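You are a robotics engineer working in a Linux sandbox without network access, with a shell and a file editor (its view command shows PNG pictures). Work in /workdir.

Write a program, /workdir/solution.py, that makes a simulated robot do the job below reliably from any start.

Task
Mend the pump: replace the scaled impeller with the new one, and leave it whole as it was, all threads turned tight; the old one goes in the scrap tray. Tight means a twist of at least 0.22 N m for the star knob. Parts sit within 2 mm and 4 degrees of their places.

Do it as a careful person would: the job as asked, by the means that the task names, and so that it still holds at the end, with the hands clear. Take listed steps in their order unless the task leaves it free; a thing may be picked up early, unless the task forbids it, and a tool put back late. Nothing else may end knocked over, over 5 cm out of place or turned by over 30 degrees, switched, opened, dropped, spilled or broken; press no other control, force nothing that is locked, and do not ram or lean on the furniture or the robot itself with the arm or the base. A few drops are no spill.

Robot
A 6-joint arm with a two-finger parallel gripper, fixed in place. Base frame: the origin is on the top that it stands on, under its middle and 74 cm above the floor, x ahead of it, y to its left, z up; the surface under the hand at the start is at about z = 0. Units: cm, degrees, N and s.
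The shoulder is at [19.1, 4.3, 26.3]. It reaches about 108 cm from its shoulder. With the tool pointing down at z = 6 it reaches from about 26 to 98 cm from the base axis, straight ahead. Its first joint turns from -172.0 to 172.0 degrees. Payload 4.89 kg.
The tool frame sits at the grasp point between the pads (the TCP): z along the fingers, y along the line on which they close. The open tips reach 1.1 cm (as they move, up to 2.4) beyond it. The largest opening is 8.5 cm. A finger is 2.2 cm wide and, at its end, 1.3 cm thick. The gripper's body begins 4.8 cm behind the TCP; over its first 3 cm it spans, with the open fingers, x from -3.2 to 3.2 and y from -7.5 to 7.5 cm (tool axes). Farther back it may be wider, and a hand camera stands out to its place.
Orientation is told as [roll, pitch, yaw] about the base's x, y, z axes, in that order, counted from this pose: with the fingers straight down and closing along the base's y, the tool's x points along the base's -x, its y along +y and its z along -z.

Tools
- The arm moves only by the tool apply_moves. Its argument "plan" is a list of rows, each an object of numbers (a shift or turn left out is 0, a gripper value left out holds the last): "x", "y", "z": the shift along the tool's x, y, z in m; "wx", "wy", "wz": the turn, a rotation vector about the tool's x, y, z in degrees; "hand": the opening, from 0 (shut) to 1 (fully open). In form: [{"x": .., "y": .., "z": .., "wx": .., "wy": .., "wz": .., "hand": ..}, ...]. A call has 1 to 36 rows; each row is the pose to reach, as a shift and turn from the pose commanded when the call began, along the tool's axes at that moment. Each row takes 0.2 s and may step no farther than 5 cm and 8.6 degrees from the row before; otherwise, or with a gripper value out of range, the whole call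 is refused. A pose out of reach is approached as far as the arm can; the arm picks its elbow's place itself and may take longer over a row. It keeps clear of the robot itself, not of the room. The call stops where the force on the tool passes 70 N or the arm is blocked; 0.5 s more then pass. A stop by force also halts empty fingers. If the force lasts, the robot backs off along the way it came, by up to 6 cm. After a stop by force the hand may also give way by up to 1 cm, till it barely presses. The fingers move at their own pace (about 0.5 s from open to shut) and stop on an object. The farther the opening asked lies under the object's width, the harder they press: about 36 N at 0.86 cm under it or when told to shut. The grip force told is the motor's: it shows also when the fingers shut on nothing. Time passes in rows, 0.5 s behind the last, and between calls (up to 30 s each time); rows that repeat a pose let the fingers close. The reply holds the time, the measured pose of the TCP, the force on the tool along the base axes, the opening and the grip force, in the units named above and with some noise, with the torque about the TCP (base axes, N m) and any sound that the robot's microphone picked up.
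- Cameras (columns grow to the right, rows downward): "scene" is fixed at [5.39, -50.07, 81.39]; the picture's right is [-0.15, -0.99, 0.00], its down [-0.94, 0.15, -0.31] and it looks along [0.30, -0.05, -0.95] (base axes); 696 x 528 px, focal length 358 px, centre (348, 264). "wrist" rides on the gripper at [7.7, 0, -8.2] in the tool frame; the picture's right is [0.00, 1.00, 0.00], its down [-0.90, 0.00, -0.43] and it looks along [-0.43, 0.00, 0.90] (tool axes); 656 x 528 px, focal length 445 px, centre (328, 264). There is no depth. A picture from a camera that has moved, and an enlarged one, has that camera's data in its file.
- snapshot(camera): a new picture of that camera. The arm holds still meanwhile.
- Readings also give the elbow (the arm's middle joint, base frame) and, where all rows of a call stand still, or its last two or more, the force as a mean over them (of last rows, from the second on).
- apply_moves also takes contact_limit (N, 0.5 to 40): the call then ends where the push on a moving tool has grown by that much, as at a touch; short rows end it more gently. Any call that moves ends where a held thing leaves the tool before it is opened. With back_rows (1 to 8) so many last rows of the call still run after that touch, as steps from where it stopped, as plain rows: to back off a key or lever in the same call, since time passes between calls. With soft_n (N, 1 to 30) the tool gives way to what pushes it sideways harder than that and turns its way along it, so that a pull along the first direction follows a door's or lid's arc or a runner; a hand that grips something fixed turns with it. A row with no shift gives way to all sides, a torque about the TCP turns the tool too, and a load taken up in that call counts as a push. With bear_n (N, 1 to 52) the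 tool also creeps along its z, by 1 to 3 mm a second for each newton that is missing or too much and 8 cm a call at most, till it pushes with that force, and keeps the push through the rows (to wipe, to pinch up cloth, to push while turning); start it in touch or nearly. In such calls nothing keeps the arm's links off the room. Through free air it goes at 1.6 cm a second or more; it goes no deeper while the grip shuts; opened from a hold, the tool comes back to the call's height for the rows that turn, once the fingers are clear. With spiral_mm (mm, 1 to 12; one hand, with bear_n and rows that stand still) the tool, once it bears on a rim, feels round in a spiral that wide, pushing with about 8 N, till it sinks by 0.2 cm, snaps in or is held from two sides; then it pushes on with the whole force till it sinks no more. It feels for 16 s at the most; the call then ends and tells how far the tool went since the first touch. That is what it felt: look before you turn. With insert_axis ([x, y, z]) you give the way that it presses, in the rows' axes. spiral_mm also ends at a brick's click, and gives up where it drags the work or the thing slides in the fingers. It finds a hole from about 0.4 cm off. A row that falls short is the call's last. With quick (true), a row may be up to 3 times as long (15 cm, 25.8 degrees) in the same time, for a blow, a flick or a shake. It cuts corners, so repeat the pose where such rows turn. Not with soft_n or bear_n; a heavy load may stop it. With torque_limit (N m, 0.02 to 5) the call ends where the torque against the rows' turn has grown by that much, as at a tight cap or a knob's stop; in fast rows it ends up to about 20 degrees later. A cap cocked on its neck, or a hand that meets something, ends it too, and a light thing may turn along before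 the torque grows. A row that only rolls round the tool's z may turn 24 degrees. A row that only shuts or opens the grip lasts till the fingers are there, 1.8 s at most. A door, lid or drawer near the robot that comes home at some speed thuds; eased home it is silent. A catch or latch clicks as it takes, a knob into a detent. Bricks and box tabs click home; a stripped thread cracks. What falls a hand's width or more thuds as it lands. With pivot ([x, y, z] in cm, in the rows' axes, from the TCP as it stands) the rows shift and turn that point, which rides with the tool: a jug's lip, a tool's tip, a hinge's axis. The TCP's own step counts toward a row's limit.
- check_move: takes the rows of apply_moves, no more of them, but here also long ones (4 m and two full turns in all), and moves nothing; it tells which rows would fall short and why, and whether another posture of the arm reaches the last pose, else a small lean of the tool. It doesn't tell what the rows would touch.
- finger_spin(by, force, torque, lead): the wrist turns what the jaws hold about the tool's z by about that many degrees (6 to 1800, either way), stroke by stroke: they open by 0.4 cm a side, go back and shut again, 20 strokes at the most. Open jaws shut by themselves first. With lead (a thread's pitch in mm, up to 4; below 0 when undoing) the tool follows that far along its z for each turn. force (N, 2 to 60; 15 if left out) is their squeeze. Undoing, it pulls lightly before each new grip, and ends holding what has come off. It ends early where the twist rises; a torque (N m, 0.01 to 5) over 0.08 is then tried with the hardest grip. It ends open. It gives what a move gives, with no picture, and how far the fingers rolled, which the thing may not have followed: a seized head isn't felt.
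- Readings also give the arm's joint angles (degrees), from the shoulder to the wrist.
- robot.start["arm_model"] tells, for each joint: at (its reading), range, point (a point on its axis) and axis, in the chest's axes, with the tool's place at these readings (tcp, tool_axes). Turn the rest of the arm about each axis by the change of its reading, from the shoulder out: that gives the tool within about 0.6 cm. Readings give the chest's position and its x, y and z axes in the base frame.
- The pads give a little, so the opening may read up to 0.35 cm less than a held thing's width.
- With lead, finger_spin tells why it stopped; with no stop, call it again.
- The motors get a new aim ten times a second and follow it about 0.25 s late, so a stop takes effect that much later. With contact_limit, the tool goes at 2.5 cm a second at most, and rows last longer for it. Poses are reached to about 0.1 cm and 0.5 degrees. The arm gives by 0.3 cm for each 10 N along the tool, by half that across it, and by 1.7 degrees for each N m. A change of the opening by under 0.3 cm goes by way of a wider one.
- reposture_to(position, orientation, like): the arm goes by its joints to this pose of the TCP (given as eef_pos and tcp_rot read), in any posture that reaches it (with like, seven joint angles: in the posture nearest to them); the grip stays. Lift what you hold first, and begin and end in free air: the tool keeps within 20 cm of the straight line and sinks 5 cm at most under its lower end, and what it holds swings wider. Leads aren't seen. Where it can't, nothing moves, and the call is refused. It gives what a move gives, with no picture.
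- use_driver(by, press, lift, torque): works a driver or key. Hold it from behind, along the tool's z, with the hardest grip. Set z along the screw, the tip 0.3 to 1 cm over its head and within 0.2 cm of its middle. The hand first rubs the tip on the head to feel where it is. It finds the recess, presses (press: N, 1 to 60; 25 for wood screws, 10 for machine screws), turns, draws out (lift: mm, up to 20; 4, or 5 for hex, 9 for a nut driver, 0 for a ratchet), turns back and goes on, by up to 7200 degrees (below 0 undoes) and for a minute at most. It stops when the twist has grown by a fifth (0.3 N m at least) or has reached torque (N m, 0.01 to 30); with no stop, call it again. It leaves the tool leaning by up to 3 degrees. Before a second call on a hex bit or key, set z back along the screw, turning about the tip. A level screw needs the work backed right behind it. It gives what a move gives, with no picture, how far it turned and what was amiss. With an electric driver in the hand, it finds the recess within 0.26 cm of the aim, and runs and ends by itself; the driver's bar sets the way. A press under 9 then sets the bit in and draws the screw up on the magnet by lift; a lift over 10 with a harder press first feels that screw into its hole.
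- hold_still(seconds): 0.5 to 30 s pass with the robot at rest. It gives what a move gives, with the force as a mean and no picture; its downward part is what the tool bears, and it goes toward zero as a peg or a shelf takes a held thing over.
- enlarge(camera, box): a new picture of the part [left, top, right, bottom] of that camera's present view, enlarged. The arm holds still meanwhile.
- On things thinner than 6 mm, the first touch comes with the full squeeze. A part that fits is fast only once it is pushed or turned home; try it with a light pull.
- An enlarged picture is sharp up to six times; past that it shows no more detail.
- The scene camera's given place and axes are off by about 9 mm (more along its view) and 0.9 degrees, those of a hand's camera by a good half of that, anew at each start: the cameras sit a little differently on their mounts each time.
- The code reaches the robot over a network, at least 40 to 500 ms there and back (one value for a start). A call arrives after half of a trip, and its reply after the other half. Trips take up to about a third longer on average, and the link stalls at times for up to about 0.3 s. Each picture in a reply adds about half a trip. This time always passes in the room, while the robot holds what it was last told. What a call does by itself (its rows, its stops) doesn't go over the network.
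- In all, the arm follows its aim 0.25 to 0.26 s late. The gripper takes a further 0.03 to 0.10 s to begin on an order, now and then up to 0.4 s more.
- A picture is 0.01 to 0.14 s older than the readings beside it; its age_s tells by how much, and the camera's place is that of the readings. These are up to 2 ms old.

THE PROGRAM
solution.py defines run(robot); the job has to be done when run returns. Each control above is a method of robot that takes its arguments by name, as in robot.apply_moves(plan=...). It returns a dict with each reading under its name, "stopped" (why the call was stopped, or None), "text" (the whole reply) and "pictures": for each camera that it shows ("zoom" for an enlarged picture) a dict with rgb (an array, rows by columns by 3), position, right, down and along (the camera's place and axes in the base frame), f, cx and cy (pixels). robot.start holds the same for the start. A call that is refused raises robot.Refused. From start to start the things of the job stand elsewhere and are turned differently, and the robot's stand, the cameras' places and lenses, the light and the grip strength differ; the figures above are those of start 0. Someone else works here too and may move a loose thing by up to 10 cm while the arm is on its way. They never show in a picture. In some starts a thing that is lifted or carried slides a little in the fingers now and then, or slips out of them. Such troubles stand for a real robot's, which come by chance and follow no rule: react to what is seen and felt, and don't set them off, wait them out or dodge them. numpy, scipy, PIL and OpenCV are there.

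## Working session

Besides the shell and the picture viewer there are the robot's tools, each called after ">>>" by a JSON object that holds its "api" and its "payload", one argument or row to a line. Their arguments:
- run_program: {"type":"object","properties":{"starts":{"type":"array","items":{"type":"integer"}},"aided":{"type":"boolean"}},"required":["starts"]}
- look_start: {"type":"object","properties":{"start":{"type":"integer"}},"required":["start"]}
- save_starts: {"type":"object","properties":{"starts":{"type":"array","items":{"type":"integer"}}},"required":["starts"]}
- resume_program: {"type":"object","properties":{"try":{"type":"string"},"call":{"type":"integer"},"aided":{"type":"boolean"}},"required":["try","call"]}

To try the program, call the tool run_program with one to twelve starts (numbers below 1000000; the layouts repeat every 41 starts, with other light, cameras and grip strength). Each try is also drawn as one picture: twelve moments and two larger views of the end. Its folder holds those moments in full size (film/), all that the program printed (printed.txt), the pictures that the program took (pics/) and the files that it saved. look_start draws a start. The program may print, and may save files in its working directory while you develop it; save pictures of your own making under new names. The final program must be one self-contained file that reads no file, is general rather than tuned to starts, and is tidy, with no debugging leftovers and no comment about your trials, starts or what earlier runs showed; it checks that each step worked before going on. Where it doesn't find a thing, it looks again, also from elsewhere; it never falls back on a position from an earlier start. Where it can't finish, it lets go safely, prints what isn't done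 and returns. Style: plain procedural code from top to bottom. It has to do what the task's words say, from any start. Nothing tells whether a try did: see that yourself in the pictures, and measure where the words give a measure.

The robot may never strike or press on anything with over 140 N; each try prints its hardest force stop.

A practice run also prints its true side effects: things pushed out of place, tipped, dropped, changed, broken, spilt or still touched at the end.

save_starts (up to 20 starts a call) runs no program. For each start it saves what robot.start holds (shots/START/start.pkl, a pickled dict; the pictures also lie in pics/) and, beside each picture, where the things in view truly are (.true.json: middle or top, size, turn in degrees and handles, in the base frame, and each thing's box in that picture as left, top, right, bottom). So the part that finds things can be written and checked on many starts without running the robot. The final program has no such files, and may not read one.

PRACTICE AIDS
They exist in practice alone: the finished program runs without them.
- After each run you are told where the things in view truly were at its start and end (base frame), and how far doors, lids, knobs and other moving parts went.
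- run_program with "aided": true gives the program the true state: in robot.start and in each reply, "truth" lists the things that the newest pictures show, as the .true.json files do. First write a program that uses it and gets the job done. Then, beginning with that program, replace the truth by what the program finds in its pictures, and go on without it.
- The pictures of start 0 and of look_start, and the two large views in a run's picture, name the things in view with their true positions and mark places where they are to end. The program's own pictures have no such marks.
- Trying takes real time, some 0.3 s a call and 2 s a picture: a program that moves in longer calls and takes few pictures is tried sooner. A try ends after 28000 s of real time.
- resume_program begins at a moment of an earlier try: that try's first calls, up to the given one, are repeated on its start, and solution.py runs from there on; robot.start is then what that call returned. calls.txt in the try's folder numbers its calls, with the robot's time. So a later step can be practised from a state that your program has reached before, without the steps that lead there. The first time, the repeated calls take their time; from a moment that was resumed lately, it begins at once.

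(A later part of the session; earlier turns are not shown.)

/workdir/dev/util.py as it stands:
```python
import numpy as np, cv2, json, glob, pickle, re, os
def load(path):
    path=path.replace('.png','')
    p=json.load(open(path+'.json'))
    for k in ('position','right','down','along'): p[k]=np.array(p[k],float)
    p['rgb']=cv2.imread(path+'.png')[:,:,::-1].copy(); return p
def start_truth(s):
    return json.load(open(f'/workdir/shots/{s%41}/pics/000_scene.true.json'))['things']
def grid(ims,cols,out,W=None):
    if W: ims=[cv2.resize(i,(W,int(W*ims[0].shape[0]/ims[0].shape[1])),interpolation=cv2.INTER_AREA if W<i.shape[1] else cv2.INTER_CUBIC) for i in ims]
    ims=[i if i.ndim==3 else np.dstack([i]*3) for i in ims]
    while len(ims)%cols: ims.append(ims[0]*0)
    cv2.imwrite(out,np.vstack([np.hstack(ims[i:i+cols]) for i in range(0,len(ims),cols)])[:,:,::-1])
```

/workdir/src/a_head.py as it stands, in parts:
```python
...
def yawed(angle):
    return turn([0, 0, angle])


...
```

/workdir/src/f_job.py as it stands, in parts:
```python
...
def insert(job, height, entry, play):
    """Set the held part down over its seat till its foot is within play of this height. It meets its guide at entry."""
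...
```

View /workdir/runs/016_start54/film.png

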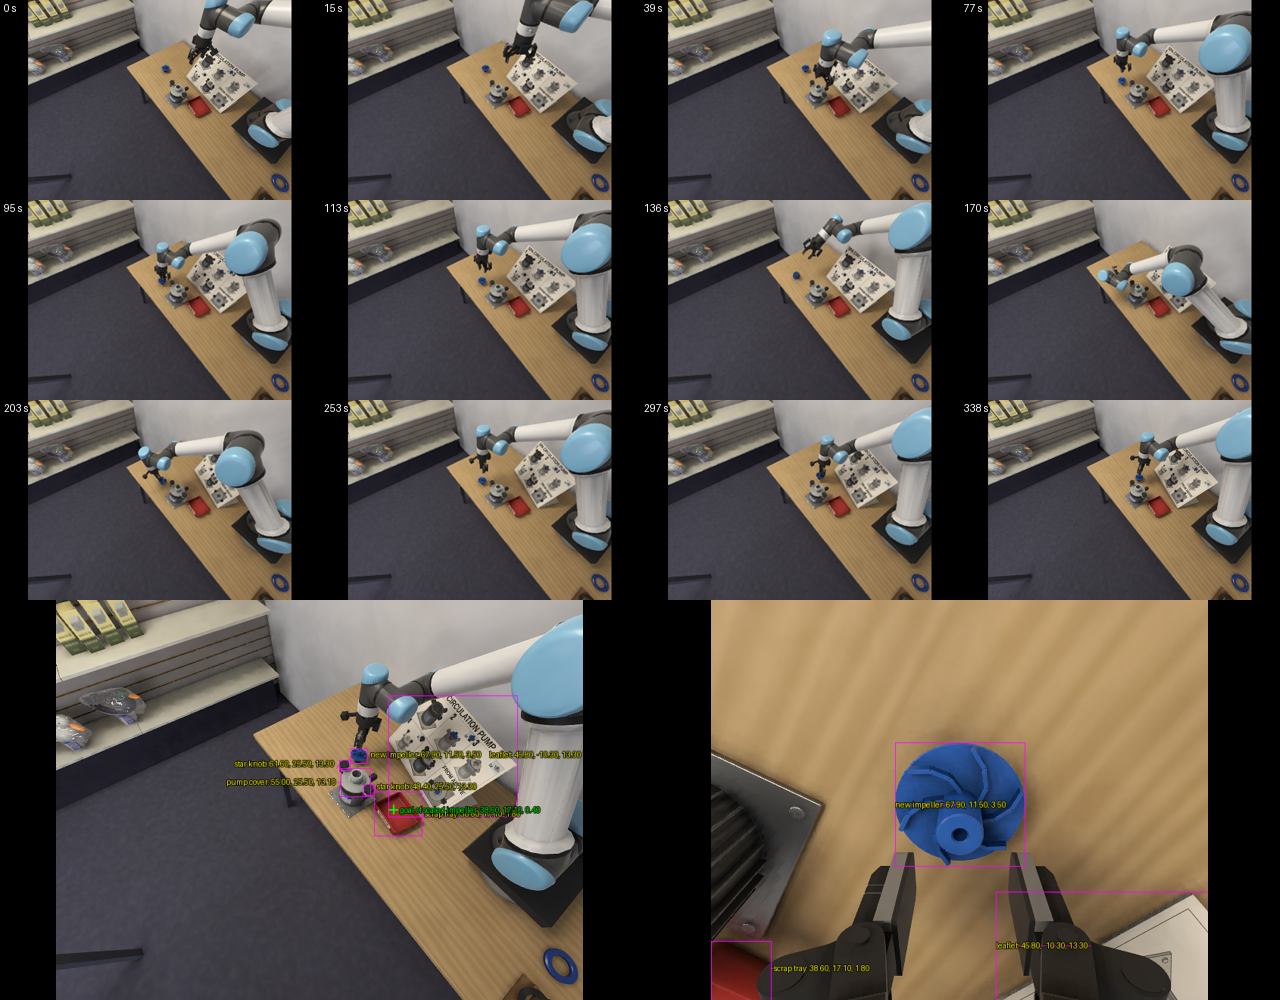

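```bash
cd /workdir && sed -n 150,260p runs/016_start54/log.txt | sed -e 's/^ *//' | cut -c1-230
```

```text
<pick_up -> None 
<parking_place new impeller -> [73.98, 25.41, 0.0] 
INJECT new impeller row 5 of 9
#69 apply 12  t126 [71.43, 25.38, 25.06] [-0.2, 0.0, 105.5] F [-0.7, 0.1, 1.0] Tz 0.01 w 0.0 j7 -95.3 heard: thud
TRUE new impeller [81.7, 25.7] y94.0 t130 z-2.2
#70 apply 1  t127 [71.43, 25.38, 25.06] [-0.2, 0.0, 105.5] F [-0.5, 0.2, -0.1] Tz -0.02 w 3.1 j7 -95.3 
>pick_up new impeller
>take new impeller
>find new impeller
#71 apply 4  t129 [71.45, 25.37, 32.16] [0.0, 0.3, 105.4] F [0.0, 0.1, -0.1] Tz -0.02 w 8.5 j7 -95.1 
#72 snaps wrist w24
<sightings 1 [[0.91 (78.98 25.15 5.36 y8.8 t130.4@9)]]
#73 apply 6  t131 [81.53, 25.49, 20.06] [0.5, 0.1, 99.0] F [-0.7, -0.1, 1.0] Tz -0.01 w 8.5 j7 -90.0 
#74 snaps wrist w25
<sightings 1 [[0.82 (79.02 25.16 5.22 y9.0 t129.8@9)]]
<spot new impeller 5 -> True q0.00 pose=(79.02 25.16 5.22 y9.0 t129.8@9)
<find new impeller -> None q0.00 pose=(79.02 25.16 5.22 y9.0 t129.8@9)
<choose_grasp new impeller -> G(79.96 24.37 5.25 y148.3 t45.1@-102) w3.0 s130 
#75 apply 16  t136 [78.66, 17.45, 23.28] [-43.1, -14.1, 153.6] F [-0.3, 0.8, -0.3] Tz 0.0 w 5.19 j7 -158.0 
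#76 apply 22 {'contact_limit': 5} t141 [79.18, 17.83, 16.48] [-44.0, -12.4, 153.9] F [0.2, 0.2, -0.2] Tz -0.01 w 5.19 j7 -157.7 the forearm leant on something, up to 80 N | hardest press of base, trunk or arm so far: 79 N | stops 
#77 apply 1  t142 [78.97, 17.12, 17.15] [-44.1, -12.3, 153.9] F [-0.1, -0.2, -0.2] Tz 0.0 w 5.19 j7 -158.6 hardest press of base, trunk or arm so far: 79 N | stops so far: 1
<choose_grasp new impeller -> G(79.67 26.20 5.25 y-130.5 t45.1@120) w3.0 s130 
#78 apply 30  t149 [78.1, 24.03, 23.38] [-0.2, -17.0, 24.0] F [1.0, -0.5, 0.5] Tz -0.02 w 5.19 j7 -16.5 hardest press of base, trunk or arm so far: 79 N | stops so far: 1
#79 apply 30  t155 [76.27, 32.3, 23.27] [43.3, -14.3, -135.8] F [0.3, -0.4, 0.1] Tz -0.02 w 5.19 j7 156.7 hardest press of base, trunk or arm so far: 79 N | stops so far: 1
#80 apply 1  t156 [76.18, 32.35, 23.35] [43.2, -13.9, -136.2] F [-0.4, -0.1, 0.6] Tz 0.07 w 5.19 j7 157.3 hardest press of base, trunk or arm so far: 79 N | stops so far: 1
#81 apply 23 {'contact_limit': 5} t161 [76.26, 32.39, 12.29] [43.2, -13.9, -136.2] F [0.0, 0.3, -0.3] Tz -0.03 w 5.19 j7 157.3 hardest press of base, trunk or arm so far: 79 N | stops so far: 1
#82 snaps wrist w26
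<sightings 1 [[0.67 (79.14 25.46 5.48 y4.5 t131.7@4)]]
<spot new impeller 14 -> True q0.68 pose=(79.06 25.04 5.25 y9.6 t129.6@9)
#83 apply 13 {'contact_limit': 5} t165 [78.29, 28.51, 8.07] [43.7, -14.0, -136.2] F [-0.8, 0.4, 0.7] Tz -0.04 w 5.19 j7 152.7 hardest press of base, trunk or arm so far: 79 N | stops so far: 1
#84 snaps wrist w27
<refit new impeller -> True q0.64 pose=(79.05 25.09 5.30 y10.4 t129.5@9)
#85 apply 8 {'contact_limit': 5} t168 [79.78, 26.09, 5.28] [43.7, -13.9, -136.3] F [0.2, 0.0, -0.4] Tz 0.0 w 5.19 j7 149.7 hardest press of base, trunk or arm so far: 79 N | stops so far: 1
#86 snaps wrist w28
<refit new impeller -> True q0.64 pose=(79.15 25.09 5.40 y10.8 t130.7@9)
#87 apply 1 {'contact_limit': 8} t168 [79.75, 26.08, 5.45] [42.8, -14.6, -135.5] F [-1.1, -0.9, -0.1] Tz -0.01 w 5.19 j7 148.9 hardest press of base, trunk or arm so far: 79 N | stops so far: 1
#88 apply 1  t170 [79.75, 26.09, 5.45] [42.8, -14.6, -135.5] F [0.1, 0.2, 0.3] Tz 0.01 w 3.17 j7 148.9 hardest press of base, trunk or arm so far: 79 N | stops so far: 1
TRUE new impeller [81.9, 25.6] y94.0 t130 z-2.3
<take_hold new impeller 3.00 -> None 
#89 apply 6 {'contact_limit': 15} t172 [79.76, 26.11, 7.85] [42.7, -14.7, -135.5] F [0.3, 0.0, -1.4] Tz 0.0 w 3.17 j7 148.9 hardest press of base, trunk or arm so far: 79 N | stops so far: 1
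TRUE new impeller [81.9, 25.6] y94.0 t130 z0.1
#90 snaps wrist w29
<check_grip -> True q0.73 grasp=(0.92 0.00 -0.54 y-118.5 t130.1@-180) part=(79.31 25.16 7.70 y10.8 t130.8@9)
<draw_up -> None 
<take -> None 
>park
<parking_place new impeller -> [73.98, 25.41, 0.0] 
#91 apply 28  t178 [74.1, 22.11, 23.49] [-0.5, 54.8, -90.1] F [-1.4, 0.4, -2.1] Tz -0.04 w 3.17 j7 73.5 hardest press of base, trunk or arm so far: 79 N | stops so far: 1
TRUE new impeller [74.1, 25.4] y-146.0 t75 z18.0
<carry_over [73.98, 25.41, 0.0] -> (73.99 22.03 2.36 y151.5 t75.1@90) 
#92 snaps wrist w30
<is_bare [73.98, 25.41, 0.0] 3.00 -> True 
#93 apply 3  t180 [74.56, 22.12, 14.66] [1.3, 54.8, -88.4] F [-0.5, -0.2, -2.5] Tz -0.03 w 3.17 j7 73.2 the forearm leant on something, up to 74 N | hardest press of base, trunk or arm so far: 79 N | stops so far: 2 | stopped in r
TRUE new impeller [74.5, 25.4] y-147.0 t75 z9.2
!set_down RuntimeError('the arm was stopped on its way')
!park RuntimeError('the arm was stopped on its way')
!pick_up RuntimeError('the arm was stopped on its way')
#94 apply 6 {'contact_limit': 20} t182 [74.64, 22.08, 17.24] [1.4, 54.7, -88.3] F [0.2, -1.0, -0.9] Tz 0.01 w 3.17 j7 73.2 hardest press of base, trunk or arm so far: 79 N | stops so far: 2
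TRUE new impeller [74.6, 25.3] y-147.0 t75 z11.7
>park
<parking_place new impeller -> [73.98, 25.41, 0.0] 
#95 apply 4  t183 [74.02, 22.07, 23.58] [0.2, 55.1, -89.9] F [-0.1, -0.3, -1.5] Tz -0.04 w 3.17 j7 73.7 hardest press of base, trunk or arm so far: 79 N | stops so far: 2
TRUE new impeller [74.0, 25.3] y-146.0 t75 z18.1
<carry_over [73.98, 25.41, 0.0] -> (73.99 22.03 2.36 y151.5 t75.1@90) 
#96 snaps wrist w31
<is_bare [73.98, 25.41, 0.0] 3.00 -> True 
#97 apply 3  t184 [74.06, 22.17, 12.41] [0.2, 55.1, -89.8] F [0.9, -0.2, -1.2] Tz -0.02 w 3.17 j7 73.8 hardest press of base, trunk or arm so far: 79 N | stops so far: 2
TRUE new impeller [74.1, 25.4] y-146.0 t75 z6.9
#98 apply 20 {'contact_limit': 4.0} t189 [73.96, 22.13, 3.36] [0.1, 55.0, -89.9] F [0.1, 0.4, -1.3] Tz -0.02 w 3.17 j7 73.8 the forearm leant on something, up to 6 N | hardest press of base, trunk or arm so far: 79 N | stops so fa
TRUE new impeller [74.0, 25.4] y-142.0 t73 z-2.1
#99 apply 1  t190 [73.96, 22.14, 3.48] [0.1, 55.0, -89.9] F [-0.8, -0.5, -0.7] Tz -0.01 w 4.72 j7 73.8 hardest press of base, trunk or arm so far: 79 N | stops so far: 2
TRUE new impeller [74.1, 25.0] y-126.0 t62 z-2.4
#100 apply 2  t191 [73.85, 18.49, 6.03] [0.2, 55.0, -89.9] F [0.4, -0.6, -0.2] Tz 0.01 w 4.72 j7 68.9 hardest press of base, trunk or arm so far: 79 N | stops so far: 2
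#101 snaps wrist w32
<sightings 1 [[0.65 (73.86 21.93 1.71 y84.9 t66.5@85)]]
<spot new impeller 8 -> True q0.63 pose=(73.86 21.93 1.71 y84.9 t66.5@85)
<set_down (73.99 22.03 2.36 y151.5 t75.1@90) -> True 
<park -> None 
>pick_up new impeller
>take new impeller
<choose_grasp new impeller -> G(74.45 28.38 5.60 y-95.2 t21.5@85) w2.2 s45 
#102 apply 22  t197 [74.85, 32.05, 20.23] [-0.1, -21.6, -95.2] F [-0.4, -0.1, 0.5] Tz 0.01 w 4.35 j7 117.8 hardest press of base, trunk or arm so far: 79 N | stops so far: 2
#103 apply 11 {'contact_limit': 5} t200 [74.88, 31.95, 14.91] [-0.2, -21.6, -95.2] F [-0.2, 0.5, 0.2] Tz 0.0 w 4.35 j7 117.7 hardest press of base, trunk or arm so far: 79 N | stops so far: 2
#104 snaps wrist w33
<spot new impeller 14 -> True q0.88 pose=(73.77 21.85 1.47 y84.0 t62.4@84)
#105 apply 12 {'contact_limit': 5} t203 [74.61, 29.14, 9.65] [0.0, -17.6, -96.2] F [0.0, 1.0, -0.3] Tz 0.0 w 4.35 j7 115.1 hardest press of base, trunk or arm so far: 79 N | stops so far: 2
#106 snaps wrist w34
<refit new impeller -> True q0.97 pose=(73.75 21.84 1.43 y84.0 t62.4@84)
#107 apply 9 {'contact_limit': 5} t205 [74.34, 27.94, 5.79] [0.0, -17.7, -96.1] F [0.8, -0.5, 0.5] Tz -0.02 w 4.35 j7 114.2 hardest press of base, trunk or arm so far: 79 N | stops so far: 2
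#108 snaps wrist w35
<refit new impeller -> True q0.97 pose=(73.77 21.86 1.40 y84.1 t62.3@84)
#109 apply 1 {'contact_limit': 8} t206 [74.43, 28.01, 5.79] [0.0, -17.7, -96.1] F [0.7, 0.1, -1.2] Tz 0.01 w 4.35 j7 114.3 hardest press of base, trunk or arm so far: 79 N | stops so far: 2
#110 apply 1  t207 [74.39, 28.01, 5.77] [0.1, -17.4, -96.2] F [0.2, 0.1, -0.2] Tz -0.02 w 2.2 j7 114.2 hardest press of base, trunk or arm so far: 79 N | stops so far: 2
TRUE new impeller [74.1, 25.0] y-126.0 t63 z-2.5
<take_hold new impeller 2.20 -> None 
#111 apply 5 {'contact_limit': 15} t209 [74.54, 28.0, 8.37] [0.1, -17.3, -96.2] F [0.2, -0.3, -0.9] Tz 0.0 w 2.2 j7 114.1 hardest press of base, trunk or arm so far: 79 N | stops so far: 2
TRUE new impeller [74.3, 25.0] y-126.0 t62 z0.1
#112 snaps wrist w36
<check_grip -> True q0.95 grasp=(4.45 -0.00 -6.10 y-180.0 t44.9@-180) part=(73.89 21.97 3.87 y83.8 t62.2@84)
<draw_up -> None 
<take -> None 
>park
<parking_place new impeller -> [73.98, 25.41, 0.0] 
#113 apply 21  t214 [73.42, 24.33, 25.09] [-0.2, 44.6, -119.9] F [0.5, -0.5, -2.0] Tz -0.02 w 2.2 j7 124.5 hardest press of base, trunk or arm so far: 79 N | stops so far: 2
TRUE new impeller [74.0, 25.3] y-134.0 t1 z17.5
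<carry_over [73.98, 25.41, 0.0] -> (73.98 25.41 0.00 y60.0 t0.0@62) 
#114 snaps wrist w37
<is_bare [73.98, 25.41, 0.0] 3.00 -> True 
#115 apply 3  t215 [73.47, 24.4, 16.4] [0.0, 45.1, -119.8] F [0.3, -0.1, -1.0] Tz 0.02 w 2.2 j7 124.6 hardest press of base, trunk or arm so far: 79 N | stops so far: 2
TRUE new impeller [74.1, 25.4] y-134.0 t0 z8.8
#116 apply 20 {'contact_limit': 4.0} t220 [73.41, 24.46, 7.53] [-0.1, 45.1, -119.8] F [-0.3, 0.0, 0.9] Tz -0.01 w 2.2 j7 124.7 hardest press of base, trunk or arm so far: 79 N | stops so far: 2 | stopped in row 20: the force on th
```

```bash
cd /workdir && sed -n 196,226p runs/016_start50/log.txt | sed -e 's/^ *//' | cut -c1-260; echo ...; sed -n 540,580p runs/016_start50/log.txt | sed -e 's/^ *//' | cut -c1-260
```

```text
TRUE new impeller [73.7, 11.4] y-125.0 t129 z-2.7
<take_hold new impeller 3.00 -> None 
#88 apply 6 {'contact_limit': 15} t171 [74.44, 11.65, 8.07] [0.2, -31.1, 22.1] F [0.0, -0.1, -1.1] Tz -0.01 w 3.17 j7 -25.2 
TRUE new impeller [73.8, 11.4] y-125.0 t129 z-0.2
#89 snaps wrist w30
TRUE new impeller [73.8, 11.4] y-125.0 t129 z-0.3
<check_grip -> True q0.68 grasp=(1.43 -0.03 -1.31 y-174.4 t100.1@180) part=(76.21 12.34 7.69 y-152.6 t131.2@-158)
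<draw_up -> None 
<take -> None 
>park
<parking_place new impeller -> [68.9, 20.46, 0.0] 
#90 apply 26  t179 [70.81, 22.31, 23.36] [-0.2, 55.1, 44.9] F [-0.1, -0.1, -0.9] Tz -0.01 w 3.17 j7 -17.6 
TRUE new impeller [69.0, 20.5] y16.0 t43 z18.2
<carry_over [68.9, 20.46, 0.0] -> (70.66 22.21 1.06 y-129.4 t45.1@-135) 
#91 snaps wrist w31
TRUE new impeller [69.0, 20.5] y16.0 t43 z18.3
<is_bare [68.9, 20.46, 0.0] 3.00 -> True 
#92 apply 3  t180 [70.79, 22.49, 11.91] [0.2, 55.0, 45.1] F [0.3, 0.8, -0.1] Tz 0.01 w 3.17 j7 -17.7 
TRUE new impeller [69.0, 20.6] y15.0 t43 z6.8
#93 apply 20 {'contact_limit': 4.0} t185 [70.83, 22.45, 2.96] [0.4, 55.0, 45.2] F [-0.2, 0.2, 1.0] Tz -0.01 w 3.17 j7 -17.8 stopped in row 20: the force on the tool changed by as much as was asked; the commanded pose now lies on the r
TRUE new impeller [69.0, 20.6] y15.0 t43 z-2.2
#94 apply 1  t186 [70.83, 22.45, 2.96] [0.4, 55.0, 45.2] F [-0.5, 0.1, 0.2] Tz 0.04 w 4.79 j7 -17.8 
TRUE new impeller [66.7, 20.4] y47.0 t62 z-2.2
#95 apply 2  t188 [72.47, 24.08, 4.58] [0.2, 54.6, 45.2] F [0.9, 0.8, -0.3] Tz 0.0 w 4.79 j7 -17.5 out of reach, approached as far as the arm can: row 2 (row 2: joint 3 at its end (1 is at the shoulder); short
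TRUE new impeller [66.6, 20.6] y53.0 t62 z-2.3
!set_down RuntimeError("a place is out of the arm's reach")
!park RuntimeError("a place is out of the arm's reach")
!pick_up RuntimeError("a place is out of the arm's reach")
>pick_up new impeller
>take new impeller
<choose_grasp new impeller -> G(66.96 18.55 6.26 y45.1 t45.1@-135) w2.2 s0 
...
TRUE new impeller [62.9, 17.6] y66.0 t62 z-0.2
#237 snaps wrist w76
<check_grip -> True q0.96 grasp=(6.49 -0.01 -3.11 y-149.7 t75.2@180) part=(65.57 18.99 3.76 y-153.4 t61.9@-154)
<draw_up -> None 
<take -> None 
>park
<parking_place new impeller -> [68.9, 20.46, 0.0] 
#238 apply 18  t442 [68.88, 20.39, 25.21] [-0.1, 55.1, 29.8] F [-0.7, -0.3, -1.2] Tz -0.01 w 2.2 j7 -10.6 
TRUE new impeller [68.9, 20.4] y83.0 t20 z16.5
<carry_over [68.9, 20.46, 0.0] -> (69.95 21.06 0.52 y-119.7 t20.2@-150) 
#239 snaps wrist w77
TRUE new impeller [68.9, 20.4] y83.0 t20 z16.4
<is_bare [68.9, 20.46, 0.0] 3.00 -> True 
#240 apply 3  t444 [68.94, 20.48, 16.7] [0.0, 55.0, 29.8] F [1.2, -0.1, -1.3] Tz 0.01 w 2.2 j7 -10.6 
TRUE new impeller [69.0, 20.5] y83.0 t21 z7.9
#241 apply 21 {'contact_limit': 4.0} t449 [68.88, 20.48, 7.55] [0.0, 55.0, 29.8] F [0.2, 0.2, -0.1] Tz 0.02 w 2.15 j7 -10.6 stopped in row 21: the force on the tool changed by as much as was asked; the commanded pose now lies on the r
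TRUE new impeller [68.9, 20.5] y83.0 t21 z-1.2
#242 apply 1  t450 [68.88, 20.49, 7.55] [0.0, 55.0, 30.3] F [0.6, 0.9, -0.4] Tz 0.04 w 3.82 j7 -10.8 
TRUE new impeller [70.2, 21.0] y83.0 t0 z0.0
#243 apply 2  t451 [71.38, 22.17, 9.76] [0.0, 54.8, 30.3] F [1.2, 0.1, -0.9] Tz -0.03 w 3.82 j7 -10.4 out of reach, approached as far as the arm can: row 2 (row 2: joint 3 at its end (1 is at the shoulder); short
!set_down RuntimeError("a place is out of the arm's reach")
!park RuntimeError("a place is out of the arm's reach")
!pick_up RuntimeError("a place is out of the arm's reach")
>pick_up new impeller
>take new impeller
<choose_grasp new impeller -> G(67.68 19.79 7.39 y30.1 t20.2@-150) w2.2 s0 
#244 apply 21  t454 [70.58, 21.74, 18.01] [-0.1, 54.6, 30.3] F [0.7, 0.0, 0.4] Tz -0.01 w 4.42 j7 -10.6 out of reach, approached as far as the arm can: row 5 (row 5: joint 3 at its end (1 is at the shoulder); short
!take RuntimeError("a place is out of the arm's reach")
!pick_up RuntimeError("a place is out of the arm's reach")
>pick_up new impeller
>take new impeller
<choose_grasp new impeller -> G(67.68 19.79 7.39 y30.1 t20.2@-150) w2.2 s0 
#245 apply 17  t455 [70.48, 21.7, 19.21] [-0.3, 54.3, 30.1] F [0.1, -0.3, -0.2] Tz -0.01 w 4.42 j7 -10.5 out of reach, approached as far as the arm can: row 1 (row 1: joint 3 at its end (1 is at the shoulder); short
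!take RuntimeError("a place is out of the arm's reach")
!pick_up RuntimeError("a place is out of the arm's reach")
>pick_up new impeller
>take new impeller
<choose_grasp new impeller -> G(67.68 19.79 7.39 y30.1 t20.2@-150) w2.2 s0 
#246 apply 16  t460 [64.65, 18.16, 20.15] [-0.1, -20.2, 30.1] F [-0.1, 0.1, 0.0] Tz -0.02 w 4.42 j7 -27.9 
#247 apply 7 {'contact_limit': 5} t462 [64.68, 18.13, 16.63] [-0.1, -20.1, 30.1] F [0.7, 0.3, 0.2] Tz 0.01 w 4.42 j7 -27.9 
#248 snaps wrist w78
```

```bash
cd /workdir && sed -n 50,70p runs/016_start0/log.txt | sed -e 's/^ *//' | cut -c1-200; echo ...; sed -n '328,$p' runs/016_start0/log.txt | sed -e 's/^ *//' | grep -v snaps | cut -c1-200; ls runs/016_start0; cat runs/016_start0/printed.txt
```

```text
#28 snaps wrist w10
<check_grip -> True q0.95 grasp=(0.06 0.01 -7.48 y-0.1 t0.3@-146) part=(15.56 -74.07 2.57 y-0.0 t0.0@36)
<draw_up -> None 
<take -> None 
<pick_up -> None 
<parking_place new impeller -> [11.45, -64.94, 0.0] 
INJECT new impeller row 8 of 11
#29 apply 15  t72 [16.23, -64.97, 24.94] [0.0, 0.1, 0.1] F [0.7, 0.1, 0.2] Tz 0.02 w 0.0 j7 -92.9 heard: thud
TRUE new impeller [15.7, -71.1] y-8.0 t0 z0.0
#30 apply 1  t73 [16.23, -64.97, 24.93] [0.0, 0.1, 0.1] F [0.0, 0.2, 0.2] Tz 0.01 w 3.07 j7 -92.9 
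>pick_up new impeller
>take new impeller
>find new impeller
#31 apply 4  t75 [16.21, -65.03, 32.13] [-0.1, 0.1, 0.1] F [0.7, 0.2, 0.5] Tz 0.03 w 8.49 j7 -92.9 
#32 snaps wrist w11
<sightings 1 [[0.93 (15.60 -71.00 0.17 y-0.0 t0.0@121)]]
#33 apply 6  t78 [15.67, -70.94, 19.94] [0.0, -0.3, -2.8] F [-0.7, -0.3, -0.9] Tz -0.01 w 8.49 j7 -90.4 
#34 snaps wrist w12
<sightings 1 [[0.91 (15.59 -71.05 0.15 y-0.0 t0.0@134)]]
<spot new impeller 5 -> True q0.00 pose=(15.59 -71.05 0.15 y-0.0 t0.0@134)
<find new impeller -> None q0.00 pose=(15.59 -71.05 0.15 y-0.0 t0.0@134)
...
<parking_place new impeller -> [11.45, -64.94, 0.0] 
#145 apply 2  t234 [11.36, -64.91, 25.32] [-0.1, 0.0, 0.0] F [0.9, -0.2, -1.6] Tz 0.0 w 2.11 j7 -97.2 
TRUE new impeller [11.5, -64.9] y3.0 t0 z17.8
<carry_over [11.45, -64.94, 0.0] -> (11.45 -64.94 0.00 y-0.2 t0.0@-86) 
<is_bare [11.45, -64.94, 0.0] 3.00 -> True 
INJECT new impeller row 1 of 3
#147 apply 8  t237 [11.36, -64.89, 16.5] [-0.2, 0.0, 0.1] F [0.6, -0.1, -0.1] Tz 0.02 w 0.02 j7 -97.2 heard: thud
TRUE new impeller [12.0, -61.1] y-7.0 t62 z-1.8
#148 apply 1  t238 [11.36, -64.89, 16.5] [-0.2, 0.0, 0.1] F [-0.7, -0.3, 0.5] Tz 0.02 w 3.08 j7 -97.2 
!set_down RuntimeError('the new impeller has slipped out of the fingers')
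!park RuntimeError('the new impeller has slipped out of the fingers')
>pick_up new impeller
>take new impeller
>find new impeller
#149 apply 8  t240 [11.44, -65.01, 31.91] [-0.1, 0.0, 0.1] F [-0.7, 0.5, 0.7] Tz -0.04 w 8.55 j7 -97.1 
<sightings 1 [[0.87 (11.70 -64.05 1.19 y83.7 t59.4@84)]]
#151 apply 5  t243 [12.05, -61.16, 19.94] [0.4, -0.1, -6.9] F [0.1, 1.6, -0.4] Tz 0.05 w 8.55 j7 -90.1 
<sightings 0 []
<spot new impeller 5 -> False q0.00 pose=(11.70 -64.05 1.19 y83.7 t59.4@84)
#153 apply 11  t246 [11.65, -64.88, 39.87] [0.2, -0.1, -6.9] F [0.5, 0.2, -0.4] Tz -0.03 w 8.55 j7 -90.1 
<sightings 1 [[0.79 (11.69 -64.10 1.25 y83.5 t61.1@83)]]
#155 apply 30  t254 [11.38, -64.98, 40.0] [-0.1, -0.2, -170.2] F [-0.4, 0.1, -0.5] Tz -0.01 w 8.55 j7 73.1 
#156 apply 7  t256 [11.39, -64.9, 40.06] [-0.1, -0.2, 173.1] F [-0.1, 0.3, 0.2] Tz 0.0 w 8.55 j7 89.8 
<sightings 1 [[0.83 (11.56 -64.10 1.27 y82.5 t61.2@82)]]
#158 apply 30  t264 [42.93, -67.13, 40.06] [-0.3, 0.0, -20.4] F [1.0, 0.3, 0.2] Tz 0.0 w 8.55 j7 -50.8 
#159 apply 13  t267 [52.5, -64.99, 39.97] [-0.3, 0.0, 25.7] F [-0.7, 0.1, 0.7] Tz 0.03 w 8.55 j7 -89.7 
<sightings 0 []
#161 apply 30  t274 [52.41, -64.93, 39.97] [-0.2, -0.1, -140.8] F [0.3, 0.0, 0.6] Tz -0.02 w 8.55 j7 76.8 
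#162 apply 6  t276 [52.44, -65.0, 39.95] [0.1, 0.2, -153.7] F [0.5, -0.5, 0.0] Tz 0.01 w 8.55 j7 89.6 
<sightings 0 []
#164 apply 30  t283 [42.38, -47.31, 39.99] [-0.1, 0.0, 11.2] F [-0.4, -0.6, 0.2] Tz 0.01 w 8.55 j7 -76.7 
#165 apply 6  t285 [41.51, -45.88, 40.06] [-0.2, -0.1, 24.4] F [1.0, 0.2, -0.5] Tz -0.03 w 8.55 j7 -90.1 
<sightings 0 []
#167 apply 30  t292 [41.44, -45.87, 39.97] [-0.1, 0.0, -142.3] F [-0.5, -0.5, -0.5] Tz 0.01 w 8.55 j7 76.6 
#168 apply 6  t294 [41.45, -45.96, 40.06] [-0.1, 0.0, -155.7] F [-0.5, -0.4, -0.3] Tz 0.02 w 8.55 j7 90.0 
<sightings 3 [[0.85 (11.50 -64.09 1.30 y81.4 t61.7@81)] [0.77 (14.53 -62.18 5.19 y154.3 t127.9@155)] [0.58 (12.42 -60.74 0.16 y-0.0 t0.0@-140)]]
#170 apply 15  t298 [12.04, -60.88, 19.96] [-0.1, 0.1, -97.1] F [-0.5, 0.3, -0.1] Tz -0.03 w 8.55 j7 0.1 
<sightings 1 [[0.82 (11.57 -64.14 1.29 y82.9 t62.3@83)]]
<spot new impeller 5 -> True q0.00 pose=(11.57 -64.14 1.29 y82.9 t62.3@83)
<find new impeller -> None q0.00 pose=(11.57 -64.14 1.29 y82.9 t62.3@83)
<choose_grasp new impeller -> G(12.39 -57.68 5.49 y-97.2 t32.3@83) w2.2 s30 
#172 apply 7  t301 [12.95, -52.49, 20.23] [0.0, -32.2, -97.0] F [0.7, -0.1, -0.2] Tz -0.01 w 4.39 j7 -0.1 
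#173 apply 13 {'contact_limit': 5} t304 [13.09, -52.31, 13.95] [0.0, -32.5, -97.0] F [-0.9, -0.3, 0.0] Tz 0.0 w 4.39 j7 0.0 
<spot new impeller 14 -> True q0.81 pose=(11.53 -64.22 1.37 y82.4 t62.6@82)
#175 apply 13 {'contact_limit': 5} t308 [12.7, -55.62, 8.83] [0.0, -32.4, -97.5] F [-0.4, 0.1, -0.1] Tz 0.02 w 4.39 j7 0.6 
<refit new impeller -> True q0.74 pose=(11.58 -64.20 1.38 y82.9 t62.5@83)
#177 apply 8 {'contact_limit': 5} t310 [12.41, -57.85, 5.63] [0.0, -32.4, -97.5] F [-0.4, -0.7, 1.1] Tz 0.01 w 4.39 j7 0.6 
<refit new impeller -> True q0.78 pose=(11.57 -64.18 1.36 y82.8 t62.1@83)
#179 apply 1 {'contact_limit': 8} t311 [12.44, -57.72, 5.62] [0.0, -32.4, -97.5] F [0.7, 0.4, 0.1] Tz -0.01 w 4.39 j7 0.6 
#180 apply 1  t312 [12.37, -57.72, 5.64] [0.0, -31.9, -97.5] F [0.4, 0.1, 0.7] Tz -0.02 w 2.2 j7 0.5 
TRUE new impeller [11.9, -61.1] y-7.0 t62 z-1.8
<take_hold new impeller 2.20 -> None 
#181 apply 6 {'contact_limit': 15} t314 [12.35, -57.7, 8.1] [0.0, -31.9, -97.5] F [-0.2, -0.5, -2.0] Tz -0.02 w 2.2 j7 0.5 
TRUE new impeller [11.9, -61.1] y-7.0 t62 z0.7
<check_grip -> True q0.81 grasp=(3.26 0.02 -7.10 y-179.9 t30.2@-180) part=(11.52 -64.16 3.80 y82.7 t62.1@83)
<draw_up -> None 
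<take -> None 
>park
<parking_place new impeller -> [11.45, -64.94, 0.0] 
#183 apply 20  t320 [11.25, -65.59, 25.46] [-0.1, 30.1, -104.9] F [-0.2, 0.1, -1.9] Tz -0.02 w 2.2 j7 5.7 
TRUE new impeller [11.5, -64.9] y-15.0 t0 z17.7
<carry_over [11.45, -64.94, 0.0] -> (11.45 -64.94 0.00 y75.1 t0.0@-105) 
<is_bare [11.45, -64.94, 0.0] 3.00 -> True 
#185 apply 3  t322 [11.28, -65.83, 16.8] [-0.1, 30.1, -104.9] F [0.7, 0.7, -1.3] Tz 0.0 w 2.2 j7 5.7 
TRUE new impeller [11.5, -65.1] y-15.0 t0 z9.0
#186 apply 21 {'contact_limit': 4.0} t327 [11.27, -65.59, 7.76] [-0.1, 30.0, -104.9] F [0.2, -0.3, 0.0] Tz 0.03 w 2.2 j7 5.7 stopped in row 21: the force on the tool changed by as much as was asked; t
TRUE new impeller [11.5, -64.9] y-15.0 t0 z0.0
#187 apply 1  t328 [11.27, -65.59, 7.75] [-0.1, 30.0, -104.9] F [-0.4, 0.7, 0.1] Tz 0.01 w 3.82 j7 5.7 
#188 apply 2  t329 [10.74, -67.8, 11.56] [-0.1, 30.0, -104.9] F [0.8, -0.2, 0.1] Tz 0.04 w 3.82 j7 5.6 
<sightings 1 [[0.51 (11.50 -64.77 0.07 y0.0 t0.0@-22)]]
<spot new impeller 8 -> True q0.52 pose=(11.50 -64.77 0.06 y75.2 t0.0@-24)
<set_down (11.45 -64.94 0.00 y75.1 t0.0@-105) -> True 
<park -> None 
>take new impeller
<choose_grasp new impeller -> G(11.50 -64.77 7.46 y-104.8 t0.0@-24) w2.2 s0 
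#190 apply 11  t334 [11.52, -64.8, 20.34] [0.1, 0.2, -104.6] F [0.1, 0.6, 0.4] Tz 0.0 w 4.43 j7 7.5 
#191 apply 6 {'contact_limit': 5} t336 [11.5, -64.85, 17.39] [-0.2, 0.0, -104.9] F [0.2, 0.0, 0.3] Tz 0.04 w 4.43 j7 7.9 
<sightings 1 [[0.64 (11.48 -64.78 0.11 y0.0 t0.0@-122)]]
<spot new impeller 14 -> True q0.00 pose=(11.48 -64.78 0.11 y0.0 t0.0@-122)
#193 apply 12 {'contact_limit': 5} t339 [11.49, -64.82, 11.46] [-0.2, 0.0, -104.9] F [-0.1, -0.1, 0.0] Tz 0.01 w 4.43 j7 7.9 
<refit new impeller -> True q0.84 pose=(11.48 -64.78 0.08 y0.0 t0.0@-111)
#195 apply 9 {'contact_limit': 5} t342 [11.42, -64.76, 7.52] [-0.2, 0.0, -104.9] F [-0.5, 0.2, -0.3] Tz 0.01 w 4.43 j7 7.9 
<refit new impeller -> True q0.84 pose=(11.48 -64.77 0.06 y0.0 t0.1@-105)
#197 apply 1 {'contact_limit': 8} t343 [11.42, -64.75, 7.53] [-0.2, 0.0, -104.9] F [0.0, -0.4, -0.1] Tz 0.02 w 4.43 j7 7.9 
#198 apply 1  t344 [11.42, -64.81, 7.53] [0.2, 0.0, -104.9] F [0.4, 0.1, -0.6] Tz -0.02 w 2.21 j7 7.7 
TRUE new impeller [11.4, -64.9] y-15.0 t0 z0.0
<take_hold new impeller 2.20 -> None 
#199 apply 6 {'contact_limit': 15} t346 [11.44, -64.77, 10.03] [0.1, 0.0, -104.9] F [-0.2, 0.6, -0.9] Tz 0.0 w 2.21 j7 7.8 
TRUE new impeller [11.4, -64.9] y-15.0 t0 z2.5
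TRUE new impeller [11.4, -64.9] y-15.0 t0 z2.4
<check_grip -> True q0.93 grasp=(0.05 -0.03 -7.48 y104.9 t0.2@74) part=(11.42 -64.81 2.55 y0.0 t0.1@-44)
<draw_up -> None 
<take -> None 
<pick_up -> None 
<parking_place new impeller -> [11.45, -64.94, 0.0] 
#201 apply 9  t349 [16.18, -65.08, 25.1] [0.0, 0.0, -100.7] F [0.1, 0.0, -1.2] Tz 0.02 w 2.21 j7 7.9 
TRUE new impeller [16.2, -65.2] y-10.0 t0 z17.6
>park
<parking_place new impeller -> [11.45, -64.94, 0.0] 
#202 apply 2  t350 [11.48, -64.88, 25.17] [0.3, 0.0, -105.1] F [0.8, -0.9, -0.9] Tz -0.01 w 2.21 j7 8.0 
TRUE new impeller [11.5, -65.0] y-15.0 t0 z17.6
<carry_over [11.45, -64.94, 0.0] -> (11.45 -64.94 0.00 y-0.1 t0.0@149) 
<is_bare [11.45, -64.94, 0.0] 3.00 -> True 
#204 apply 3  t352 [11.51, -64.84, 16.42] [0.2, 0.0, -105.1] F [0.1, 0.4, -1.6] Tz -0.01 w 2.21 j7 8.0 
TRUE new impeller [11.5, -64.9] y-15.0 t0 z8.9
#205 apply 20 {'contact_limit': 4.0} t356 [11.43, -64.89, 7.53] [0.3, -0.1, -105.1] F [0.0, -0.9, 0.1] Tz 0.0 w 2.21 j7 7.9 stopped in row 20: the force on the tool changed by as much as was asked; th
TRUE new impeller [11.4, -65.0] y-15.0 t0 z0.0
#206 apply 1  t357 [11.44, -64.89, 7.52] [0.3, -0.1, -105.1] F [0.8, -0.2, 0.7] Tz -0.02 w 3.82 j7 7.9 
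#207 apply 2  t358 [11.43, -64.93, 11.98] [0.3, -0.1, -105.1] F [0.3, 0.5, -0.3] Tz 0.01 w 3.82 j7 7.9 
<spot new impeller 8 -> True q0.77 pose=(11.43 -64.89 0.13 y-0.2 t0.0@-105)
<set_down (11.45 -64.94 0.00 y-0.1 t0.0@149) -> True 
<park -> None 
calls.txt
film
film.png
log.txt
pics
printed.txt
solution.py
st
```

```bash
cd /workdir && python - <<'E'
import pickle,glob,json
d=pickle.load(open('shots/0/start.pkl','rb'))
print(d.keys()); print(d['arm_model'])
fs=sorted(glob.glob('shots/0/pics/*.true.json')); print(fs)
for t in json.load(open(fs[0])): print(t)
E
cat dev/stats.py; ls shots | wc -l
```

```text
dict_keys(['stopped', 'text', 'clock', 'eef_pos', 'tcp_rot', 'force', 'torque', 'grip_width', 'gripper_force', 'joint angles', 'elbow', 'chest position', 'chest axes', 'pictures', 'arm_model'])
{'at': [-72.01, 0.56, 0.0, 102.17, 102.73, 90.0, -71.94], 'range': [[-170.0, 170.0], [-95.0, 112.0], [0.0, 0.0], [2.0, 164.0], [-66.0, 273.0], [-170.0, 170.0], [-175.0, 175.0]], 'point': [[6.0, 0.0, 0.0], [19.13, 4.26, 0.0], [19.13, 4.26, 0.0], [6.79, -0.18, 42.5], [18.6, -36.55, 33.86], [30.68, -32.63, 33.86], [33.77, -42.14, 23.86]], 'axis': [[0.0, 0.0, 1.0], [0.9511, 0.3088, 0.0], [0.0, 0.0, 0.0], [0.9511, 0.3088, 0.0], [-0.9511, -0.3088, 0.0], [-0.3088, 0.9511, 0.0], [0.0, 0.0, -1.0]], 'slides': [False, False, False, False, False, False, False], 'tcp': [33.77, -42.14, 9.66], 'tool_axes': [[-1.0, 0.0013, 0.0], [0.0013, 1.0, 0.0], [0.0, 0.0, -1.0]]}
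['shots/0/pics/000_scene.true.json', 'shots/0/pics/000_wrist.true.json']
time_s
things
import sys; sys.path.insert(0,'/workdir/dev')
from util import *
from base import proj
def woodcol(rgb):
    L=np.log(cv2.GaussianBlur(rgb,(0,0),1.0).astype(np.float32)+6)
    a=L[...,0]-L[...,1]; b=L[...,1]-L[...,2]
    m=(a>0.03)&(a<0.45)&(b>0.2)&(b<0.7)&(L[...,1]>4)
    H,_,_=np.histogram2d(a[m],b[m],bins=[21,25],range=[[0.03,0.45],[0.2,0.7]])
    i,j=np.unravel_index(cv2.GaussianBlur(H,(0,0),1).argmax(),H.shape)
    m&=(abs(a-0.04-0.02*i)<0.04)&(abs(b-0.21-0.02*j)<0.06)
    return np.median(a[m]),np.median(b[m]),np.median(L[...,1][m]),m.mean(),a,b,L[...,1]
rows={k:[] for k in ('wood','cover','knob','imp','tray')}
pics=[(s,f'shots/{s}/pics/000_scene') for s in range(40)]+[(int(re.search(r'start(\d+)',f)[1]),f) for f in sorted(glob.glob('runs/009*/pics/*wrist.png')) if '000_' not in f and 'start7' not in f and 'start27' not in f]
for s,f in pics:
    p=load(f); T=start_truth(s); wa,wb,wl,fr,a,b,l=woodcol(p['rgb']); rows['wood'].append((wa,wb,wl,fr))
    def samp(P):
        u=np.round(proj(p,P)).astype(int); ok=(u[:,0]>=0)&(u[:,1]>=0)&(u[:,0]<a.shape[1])&(u[:,1]<a.shape[0])
        if ok.mean()<1: return None
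        return [np.median(x[u[:,1],u[:,0]]) for x in (a-wa,b-wb,l-wl)]
    th=np.linspace(0,6.28,24); ring=np.c_[np.cos(th),np.sin(th),0*th]
    for t in T:
        k={'pump cover':('cover',3.6,11.8),'star knob':('knob',0.5,14.7),'new impeller':('imp',1.5,4),'pump scrap':('tray',3,1)}.get(t['name'])
        if k and ('wrist' in f or k[0]!='knob'):
            c=t.get('centre',t.get('top')); v=samp(ring*k[1]+[c[0],c[1],k[2]])
            if v: rows[k[0]].append(v)
for k,v in rows.items(): print(k,len(v)); print(np.round(np.percentile(v,[0,5,50,95,100],axis=0).T,2))
40
```

```bash
cd /workdir && cat dev/util.py && python - <<'E'
import sys; sys.path.insert(0,'dev')
from lib import *
for t in start_truth(0): print(t)
print()
for s in range(40):
    T={t['name']:t for t in start_truth(s)}
    c=T.get('pump cover'); L=T.get('leaflet'); 
    if not c or not L: print(s,list(T)); continue
    lc=np.array(L.get('centre',L.get('top'))); pc=np.array(c.get('centre',c.get('top')))
    R=yawed(L['yaw']); 
    def rel(n):
        t=T.get(n)
        return np.round((np.array(t.get('centre',t.get('top')))-lc)@R,0)[:2] if t else None
    print(s,'leaf',lc,L['yaw'],L.get('tilt'),'pump',pc[:2],'rel pump',rel('pump cover'),'imp',rel('new impeller'),'tray',rel('pump scrap'),'base',np.round((np.array([6,0,0])-lc)@R,0)[:2])
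E
```

```text
import numpy as np, cv2, json, glob, pickle, re, os
def load(path):
    path=path.replace('.png','')
    p=json.load(open(path+'.json'))
    for k in ('position','right','down','along'): p[k]=np.array(p[k],float)
    p['rgb']=cv2.imread(path+'.png')[:,:,::-1].copy(); return p
def start_truth(s):
    return json.load(open(f'/workdir/shots/{s%41}/pics/000_scene.true.json'))['things']
def grid(ims,cols,out,W=None):
    if W: ims=[cv2.resize(i,(W,int(W*ims[0].shape[0]/ims[0].shape[1])),interpolation=cv2.INTER_AREA if W<i.shape[1] else cv2.INTER_CUBIC) for i in ims]
    ims=[i if i.ndim==3 else np.dstack([i]*3) for i in ims]
    while len(ims)%cols: ims.append(ims[0]*0)
    cv2.imwrite(out,np.vstack([np.hstack(ims[i:i+cols]) for i in range(0,len(ims),cols)])[:,:,::-1])
{'name': 'new impeller', 'centre': [15.7, -74.1, 3.5], 'size': [7.0, 7.0, 7.0], 'yaw': 5.0, 'tilt': 0, 'foot_top_z': [0.0, 7.0], 'box': [432, 296, 465, 328]}
{'name': 'pump cover', 'centre': [30.5, -65.0, 13.1], 'size': [15.6, 10.6, 5.0], 'yaw': 90.0, 'tilt': 0, 'foot_top_z': [10.6, 15.6], 'box': [363, 219, 432, 268]}
{'name': 'star knob', 'centre': [30.5, -71.6, 13.4], 'size': [3.5, 3.8, 2.7], 'yaw': 90.0, 'tilt': 0, 'foot_top_z': [12.0, 14.7], 'box': [422, 224, 441, 243]}
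{'name': 'star knob', 'centre': [30.5, -58.4, 13.4], 'size': [3.5, 3.8, 2.7], 'yaw': 90.0, 'tilt': 0, 'foot_top_z': [12.0, 14.7], 'box': [359, 234, 377, 253]}
{'name': 'scaled impeller', 'centre': [30.5, -65.0, 9.4], 'size': [7.0, 7.0, 7.0], 'yaw': 90.0, 'tilt': 0, 'foot_top_z': [5.9, 12.9], 'box': [394, 236, 406, 243]}
{'name': 'pump scrap', 'top': [30.6, -47.4, 0.4], 'size': [13.4, 11.4], 'yaw': 173.0}
{'name': 'scrap tray', 'centre': [30.6, -47.4, 1.8], 'size': [14.0, 12.0, 3.5], 'yaw': 173.0, 'tilt': 0, 'foot_top_z': [0.0, 3.5], 'box': [292, 238, 345, 300]}

0 ['new impeller', 'pump cover', 'star knob', 'scaled impeller', 'pump scrap', 'scrap tray']
1 leaf [ -0.6 -67.7  13.3] 96.0 0 pump [ 30.5 -65. ] rel pump [ -1. -31.] imp [-21. -23.] tray [ 22. -26.] base [ 67. -14.]
2 ['new impeller', 'pump cover', 'star knob', 'scaled impeller', 'pump scrap', 'rubber gasket', 'gasket rest']
3 ['new impeller', 'pump cover', 'star knob', 'scaled impeller', 'pump scrap', 'scrap tray']
4 ['new impeller', 'pump cover', 'star knob', 'scaled impeller', 'pump scrap']
5 ['new impeller', 'pump cover', 'star knob', 'scaled impeller', 'pump scrap', 'scrap tray']
6 ['new impeller', 'pump cover', 'star knob', 'scaled impeller', 'pump scrap', 'scrap tray']
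7 ['new impeller', 'pump cover', 'star knob', 'scaled impeller', 'pump scrap']
8 ['new impeller', 'pump cover', 'star knob', 'scaled impeller', 'pump scrap', 'rubber gasket', 'gasket rest']
9 ['new impeller', 'pump cover', 'star knob', 'pump scrap']
10 ['new impeller', 'pump cover', 'star knob', 'pump scrap', 'scrap tray']
11 leaf [ -3.5 -66.4  13.3] 80.0 0 pump [ 30.5 -65. ] rel pump [  7. -33.] imp [-14. -24.] tray [ 31. -24.] base [67.  2.]
12 ['new impeller', 'pump cover', 'star knob', 'scaled impeller', 'pump scrap', 'scrap tray']
13 leaf [45.3 -4.1 13.3] 175.0 0 pump [55.  25.5] rel pump [ -7. -30.] imp [-36. -22.] tray [  9. -21.] base [40. -1.]
14 leaf [56.2 -7.3 13.3] -177.0 0 pump [50.  30.5] rel pump [  4. -38.] imp [  5. -24.] tray [ 20. -29.] base [ 50. -10.]
15 ['new impeller', 'pump cover', 'star knob', 'scaled impeller', 'pump scrap']
16 ['new impeller', 'pump cover', 'star knob', 'scaled impeller', 'pump scrap']
17 ['new impeller', 'pump cover', 'star knob', 'scaled impeller', 'pump scrap']
18 ['new impeller', 'pump cover', 'star knob', 'scaled impeller', 'pump scrap', 'scrap tray']
19 ['new impeller', 'pump cover', 'star knob', 'scaled impeller', 'pump scrap']
20 ['new impeller', 'pump cover', 'star knob', 'scaled impeller', 'pump scrap', 'rubber gasket', 'gasket rest']
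21 leaf [ -4.9 -63.   13.3] 83.0 0 pump [ 30.5 -65. ] rel pump [  2. -35.] imp [-16. -33.] tray [ 20. -31.] base [64. -3.]
22 leaf [ 64.6 -13.2  13.3] -172.0 0 pump [55.  25.5] rel pump [  4. -40.] imp [-19. -24.] tray [ 25. -43.] base [ 56. -21.]
23 ['new impeller', 'pump cover', 'star knob', 'scaled impeller', 'pump scrap', 'scrap tray']
24 leaf [ 59.2 -13.   13.3] -176.0 0 pump [50.  25.5] rel pump [  6. -39.] imp [-12. -18.] tray [ 32. -43.] base [ 52. -17.]
25 leaf [46.6 -4.5 13.3] -165.0 0 pump [40.  30.5] rel pump [ -3. -36.] imp [-18. -35.] tray [ 16. -42.] base [ 38. -15.]
26 leaf [40.8 -6.1 13.3] 174.0 0 pump [50.  30.5] rel pump [ -5. -37.] imp [-13. -21.] tray [  7. -26.] base [35. -2.]
27 leaf [ -6.7 -77.4  13.3] 93.0 0 pump [ 30.5 -65. ] rel pump [ 10. -38.] imp [ -7. -30.] tray [ 30. -35.] base [ 77. -17.]
28 ['new impeller', 'pump cover', 'star knob', 'scaled impeller', 'pump scrap']
29 ['new impeller', 'pump cover', 'star knob', 'scaled impeller', 'pump scrap', 'scrap tray']
30 ['new impeller', 'pump cover', 'star knob', 'pump scrap', 'scrap tray']
31 leaf [43.3  3.  13.3] 177.0 0 pump [55.  30.5] rel pump [-10. -28.] imp [-32. -12.] tray [  8. -31.] base [37.  5.]
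32 ['new impeller', 'pump cover', 'star knob', 'scaled impeller', 'pump scrap', 'scrap tray']
33 leaf [ 44.4 -58.2  13.3] 122.0 0 pump [ 60.5 -24.4] rel pump [ 20. -32.] imp [ -7. -38.] tray [ 40. -22.] base [70.  2.]
34 ['new impeller', 'pump cover', 'star knob', 'scaled impeller', 'pump scrap', 'scrap tray']
35 ['new impeller', 'pump cover', 'star knob', 'scaled impeller', 'pump scrap']
36 leaf [50.4 -1.1 13.3] -180.0 0 pump [45.  30.5] rel pump [  5. -32.] imp [-11. -22.] tray [ 24. -33.] base [44. -1.]
37 leaf [61.1 -4.8 13.3] 172.0 0 pump [50.  30.5] rel pump [ 16. -33.] imp [ -7. -34.] tray [ 32. -23.] base [55.  3.]
38 ['new impeller', 'pump cover', 'star knob', 'scaled impeller', 'pump scrap', 'scrap tray']
39 leaf [ 51.3 -12.4  13.3] 165.0 0 pump [45.  20.5] rel pump [ 15. -30.] imp [ 18. -17.] tray [ 33. -29.] base [47. -0.]
```

```bash
cd /workdir && python - <<'E'
import sys; sys.path.insert(0,'dev')
from lib import *
print([t for t in start_truth(1) if t['name']=='leaflet'])
names={}
for s in range(40):
    for f in glob.glob(f'shots/{s}/pics/*.true.json'):
        for t in json.load(open(f))['things']: names.setdefault(t['name'],set()).add(s)
for k,v in names.items(): print(k,len(v),sorted(v) if len(v)<25 else '')
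ims=[load(f'shots/{s}/pics/000_scene')['rgb'] for s in (0,2,3,4,9,13,15,33,39,14,28,35)]
grid(ims,4,'/tmp/m.png',W=480)
E
```

```text
[{'name': 'leaflet', 'centre': [-0.6, -67.7, 13.3], 'size': [42.0, 19.3, 26.5], 'yaw': 96.0, 'tilt': 0, 'foot_top_z': [0.0, 26.5], 'box': [118, 156, 360, 314]}]
new impeller 40 
pump cover 40 
star knob 40 
scaled impeller 32 
pump scrap 40 
scrap tray 17 [0, 1, 3, 5, 6, 10, 11, 12, 18, 21, 23, 29, 30, 31, 32, 34, 38]
leaflet 15 [1, 11, 13, 14, 21, 22, 24, 25, 26, 27, 31, 33, 36, 37, 39]
rubber gasket 3 [2, 8, 20]
gasket rest 3 [2, 8, 20]
```

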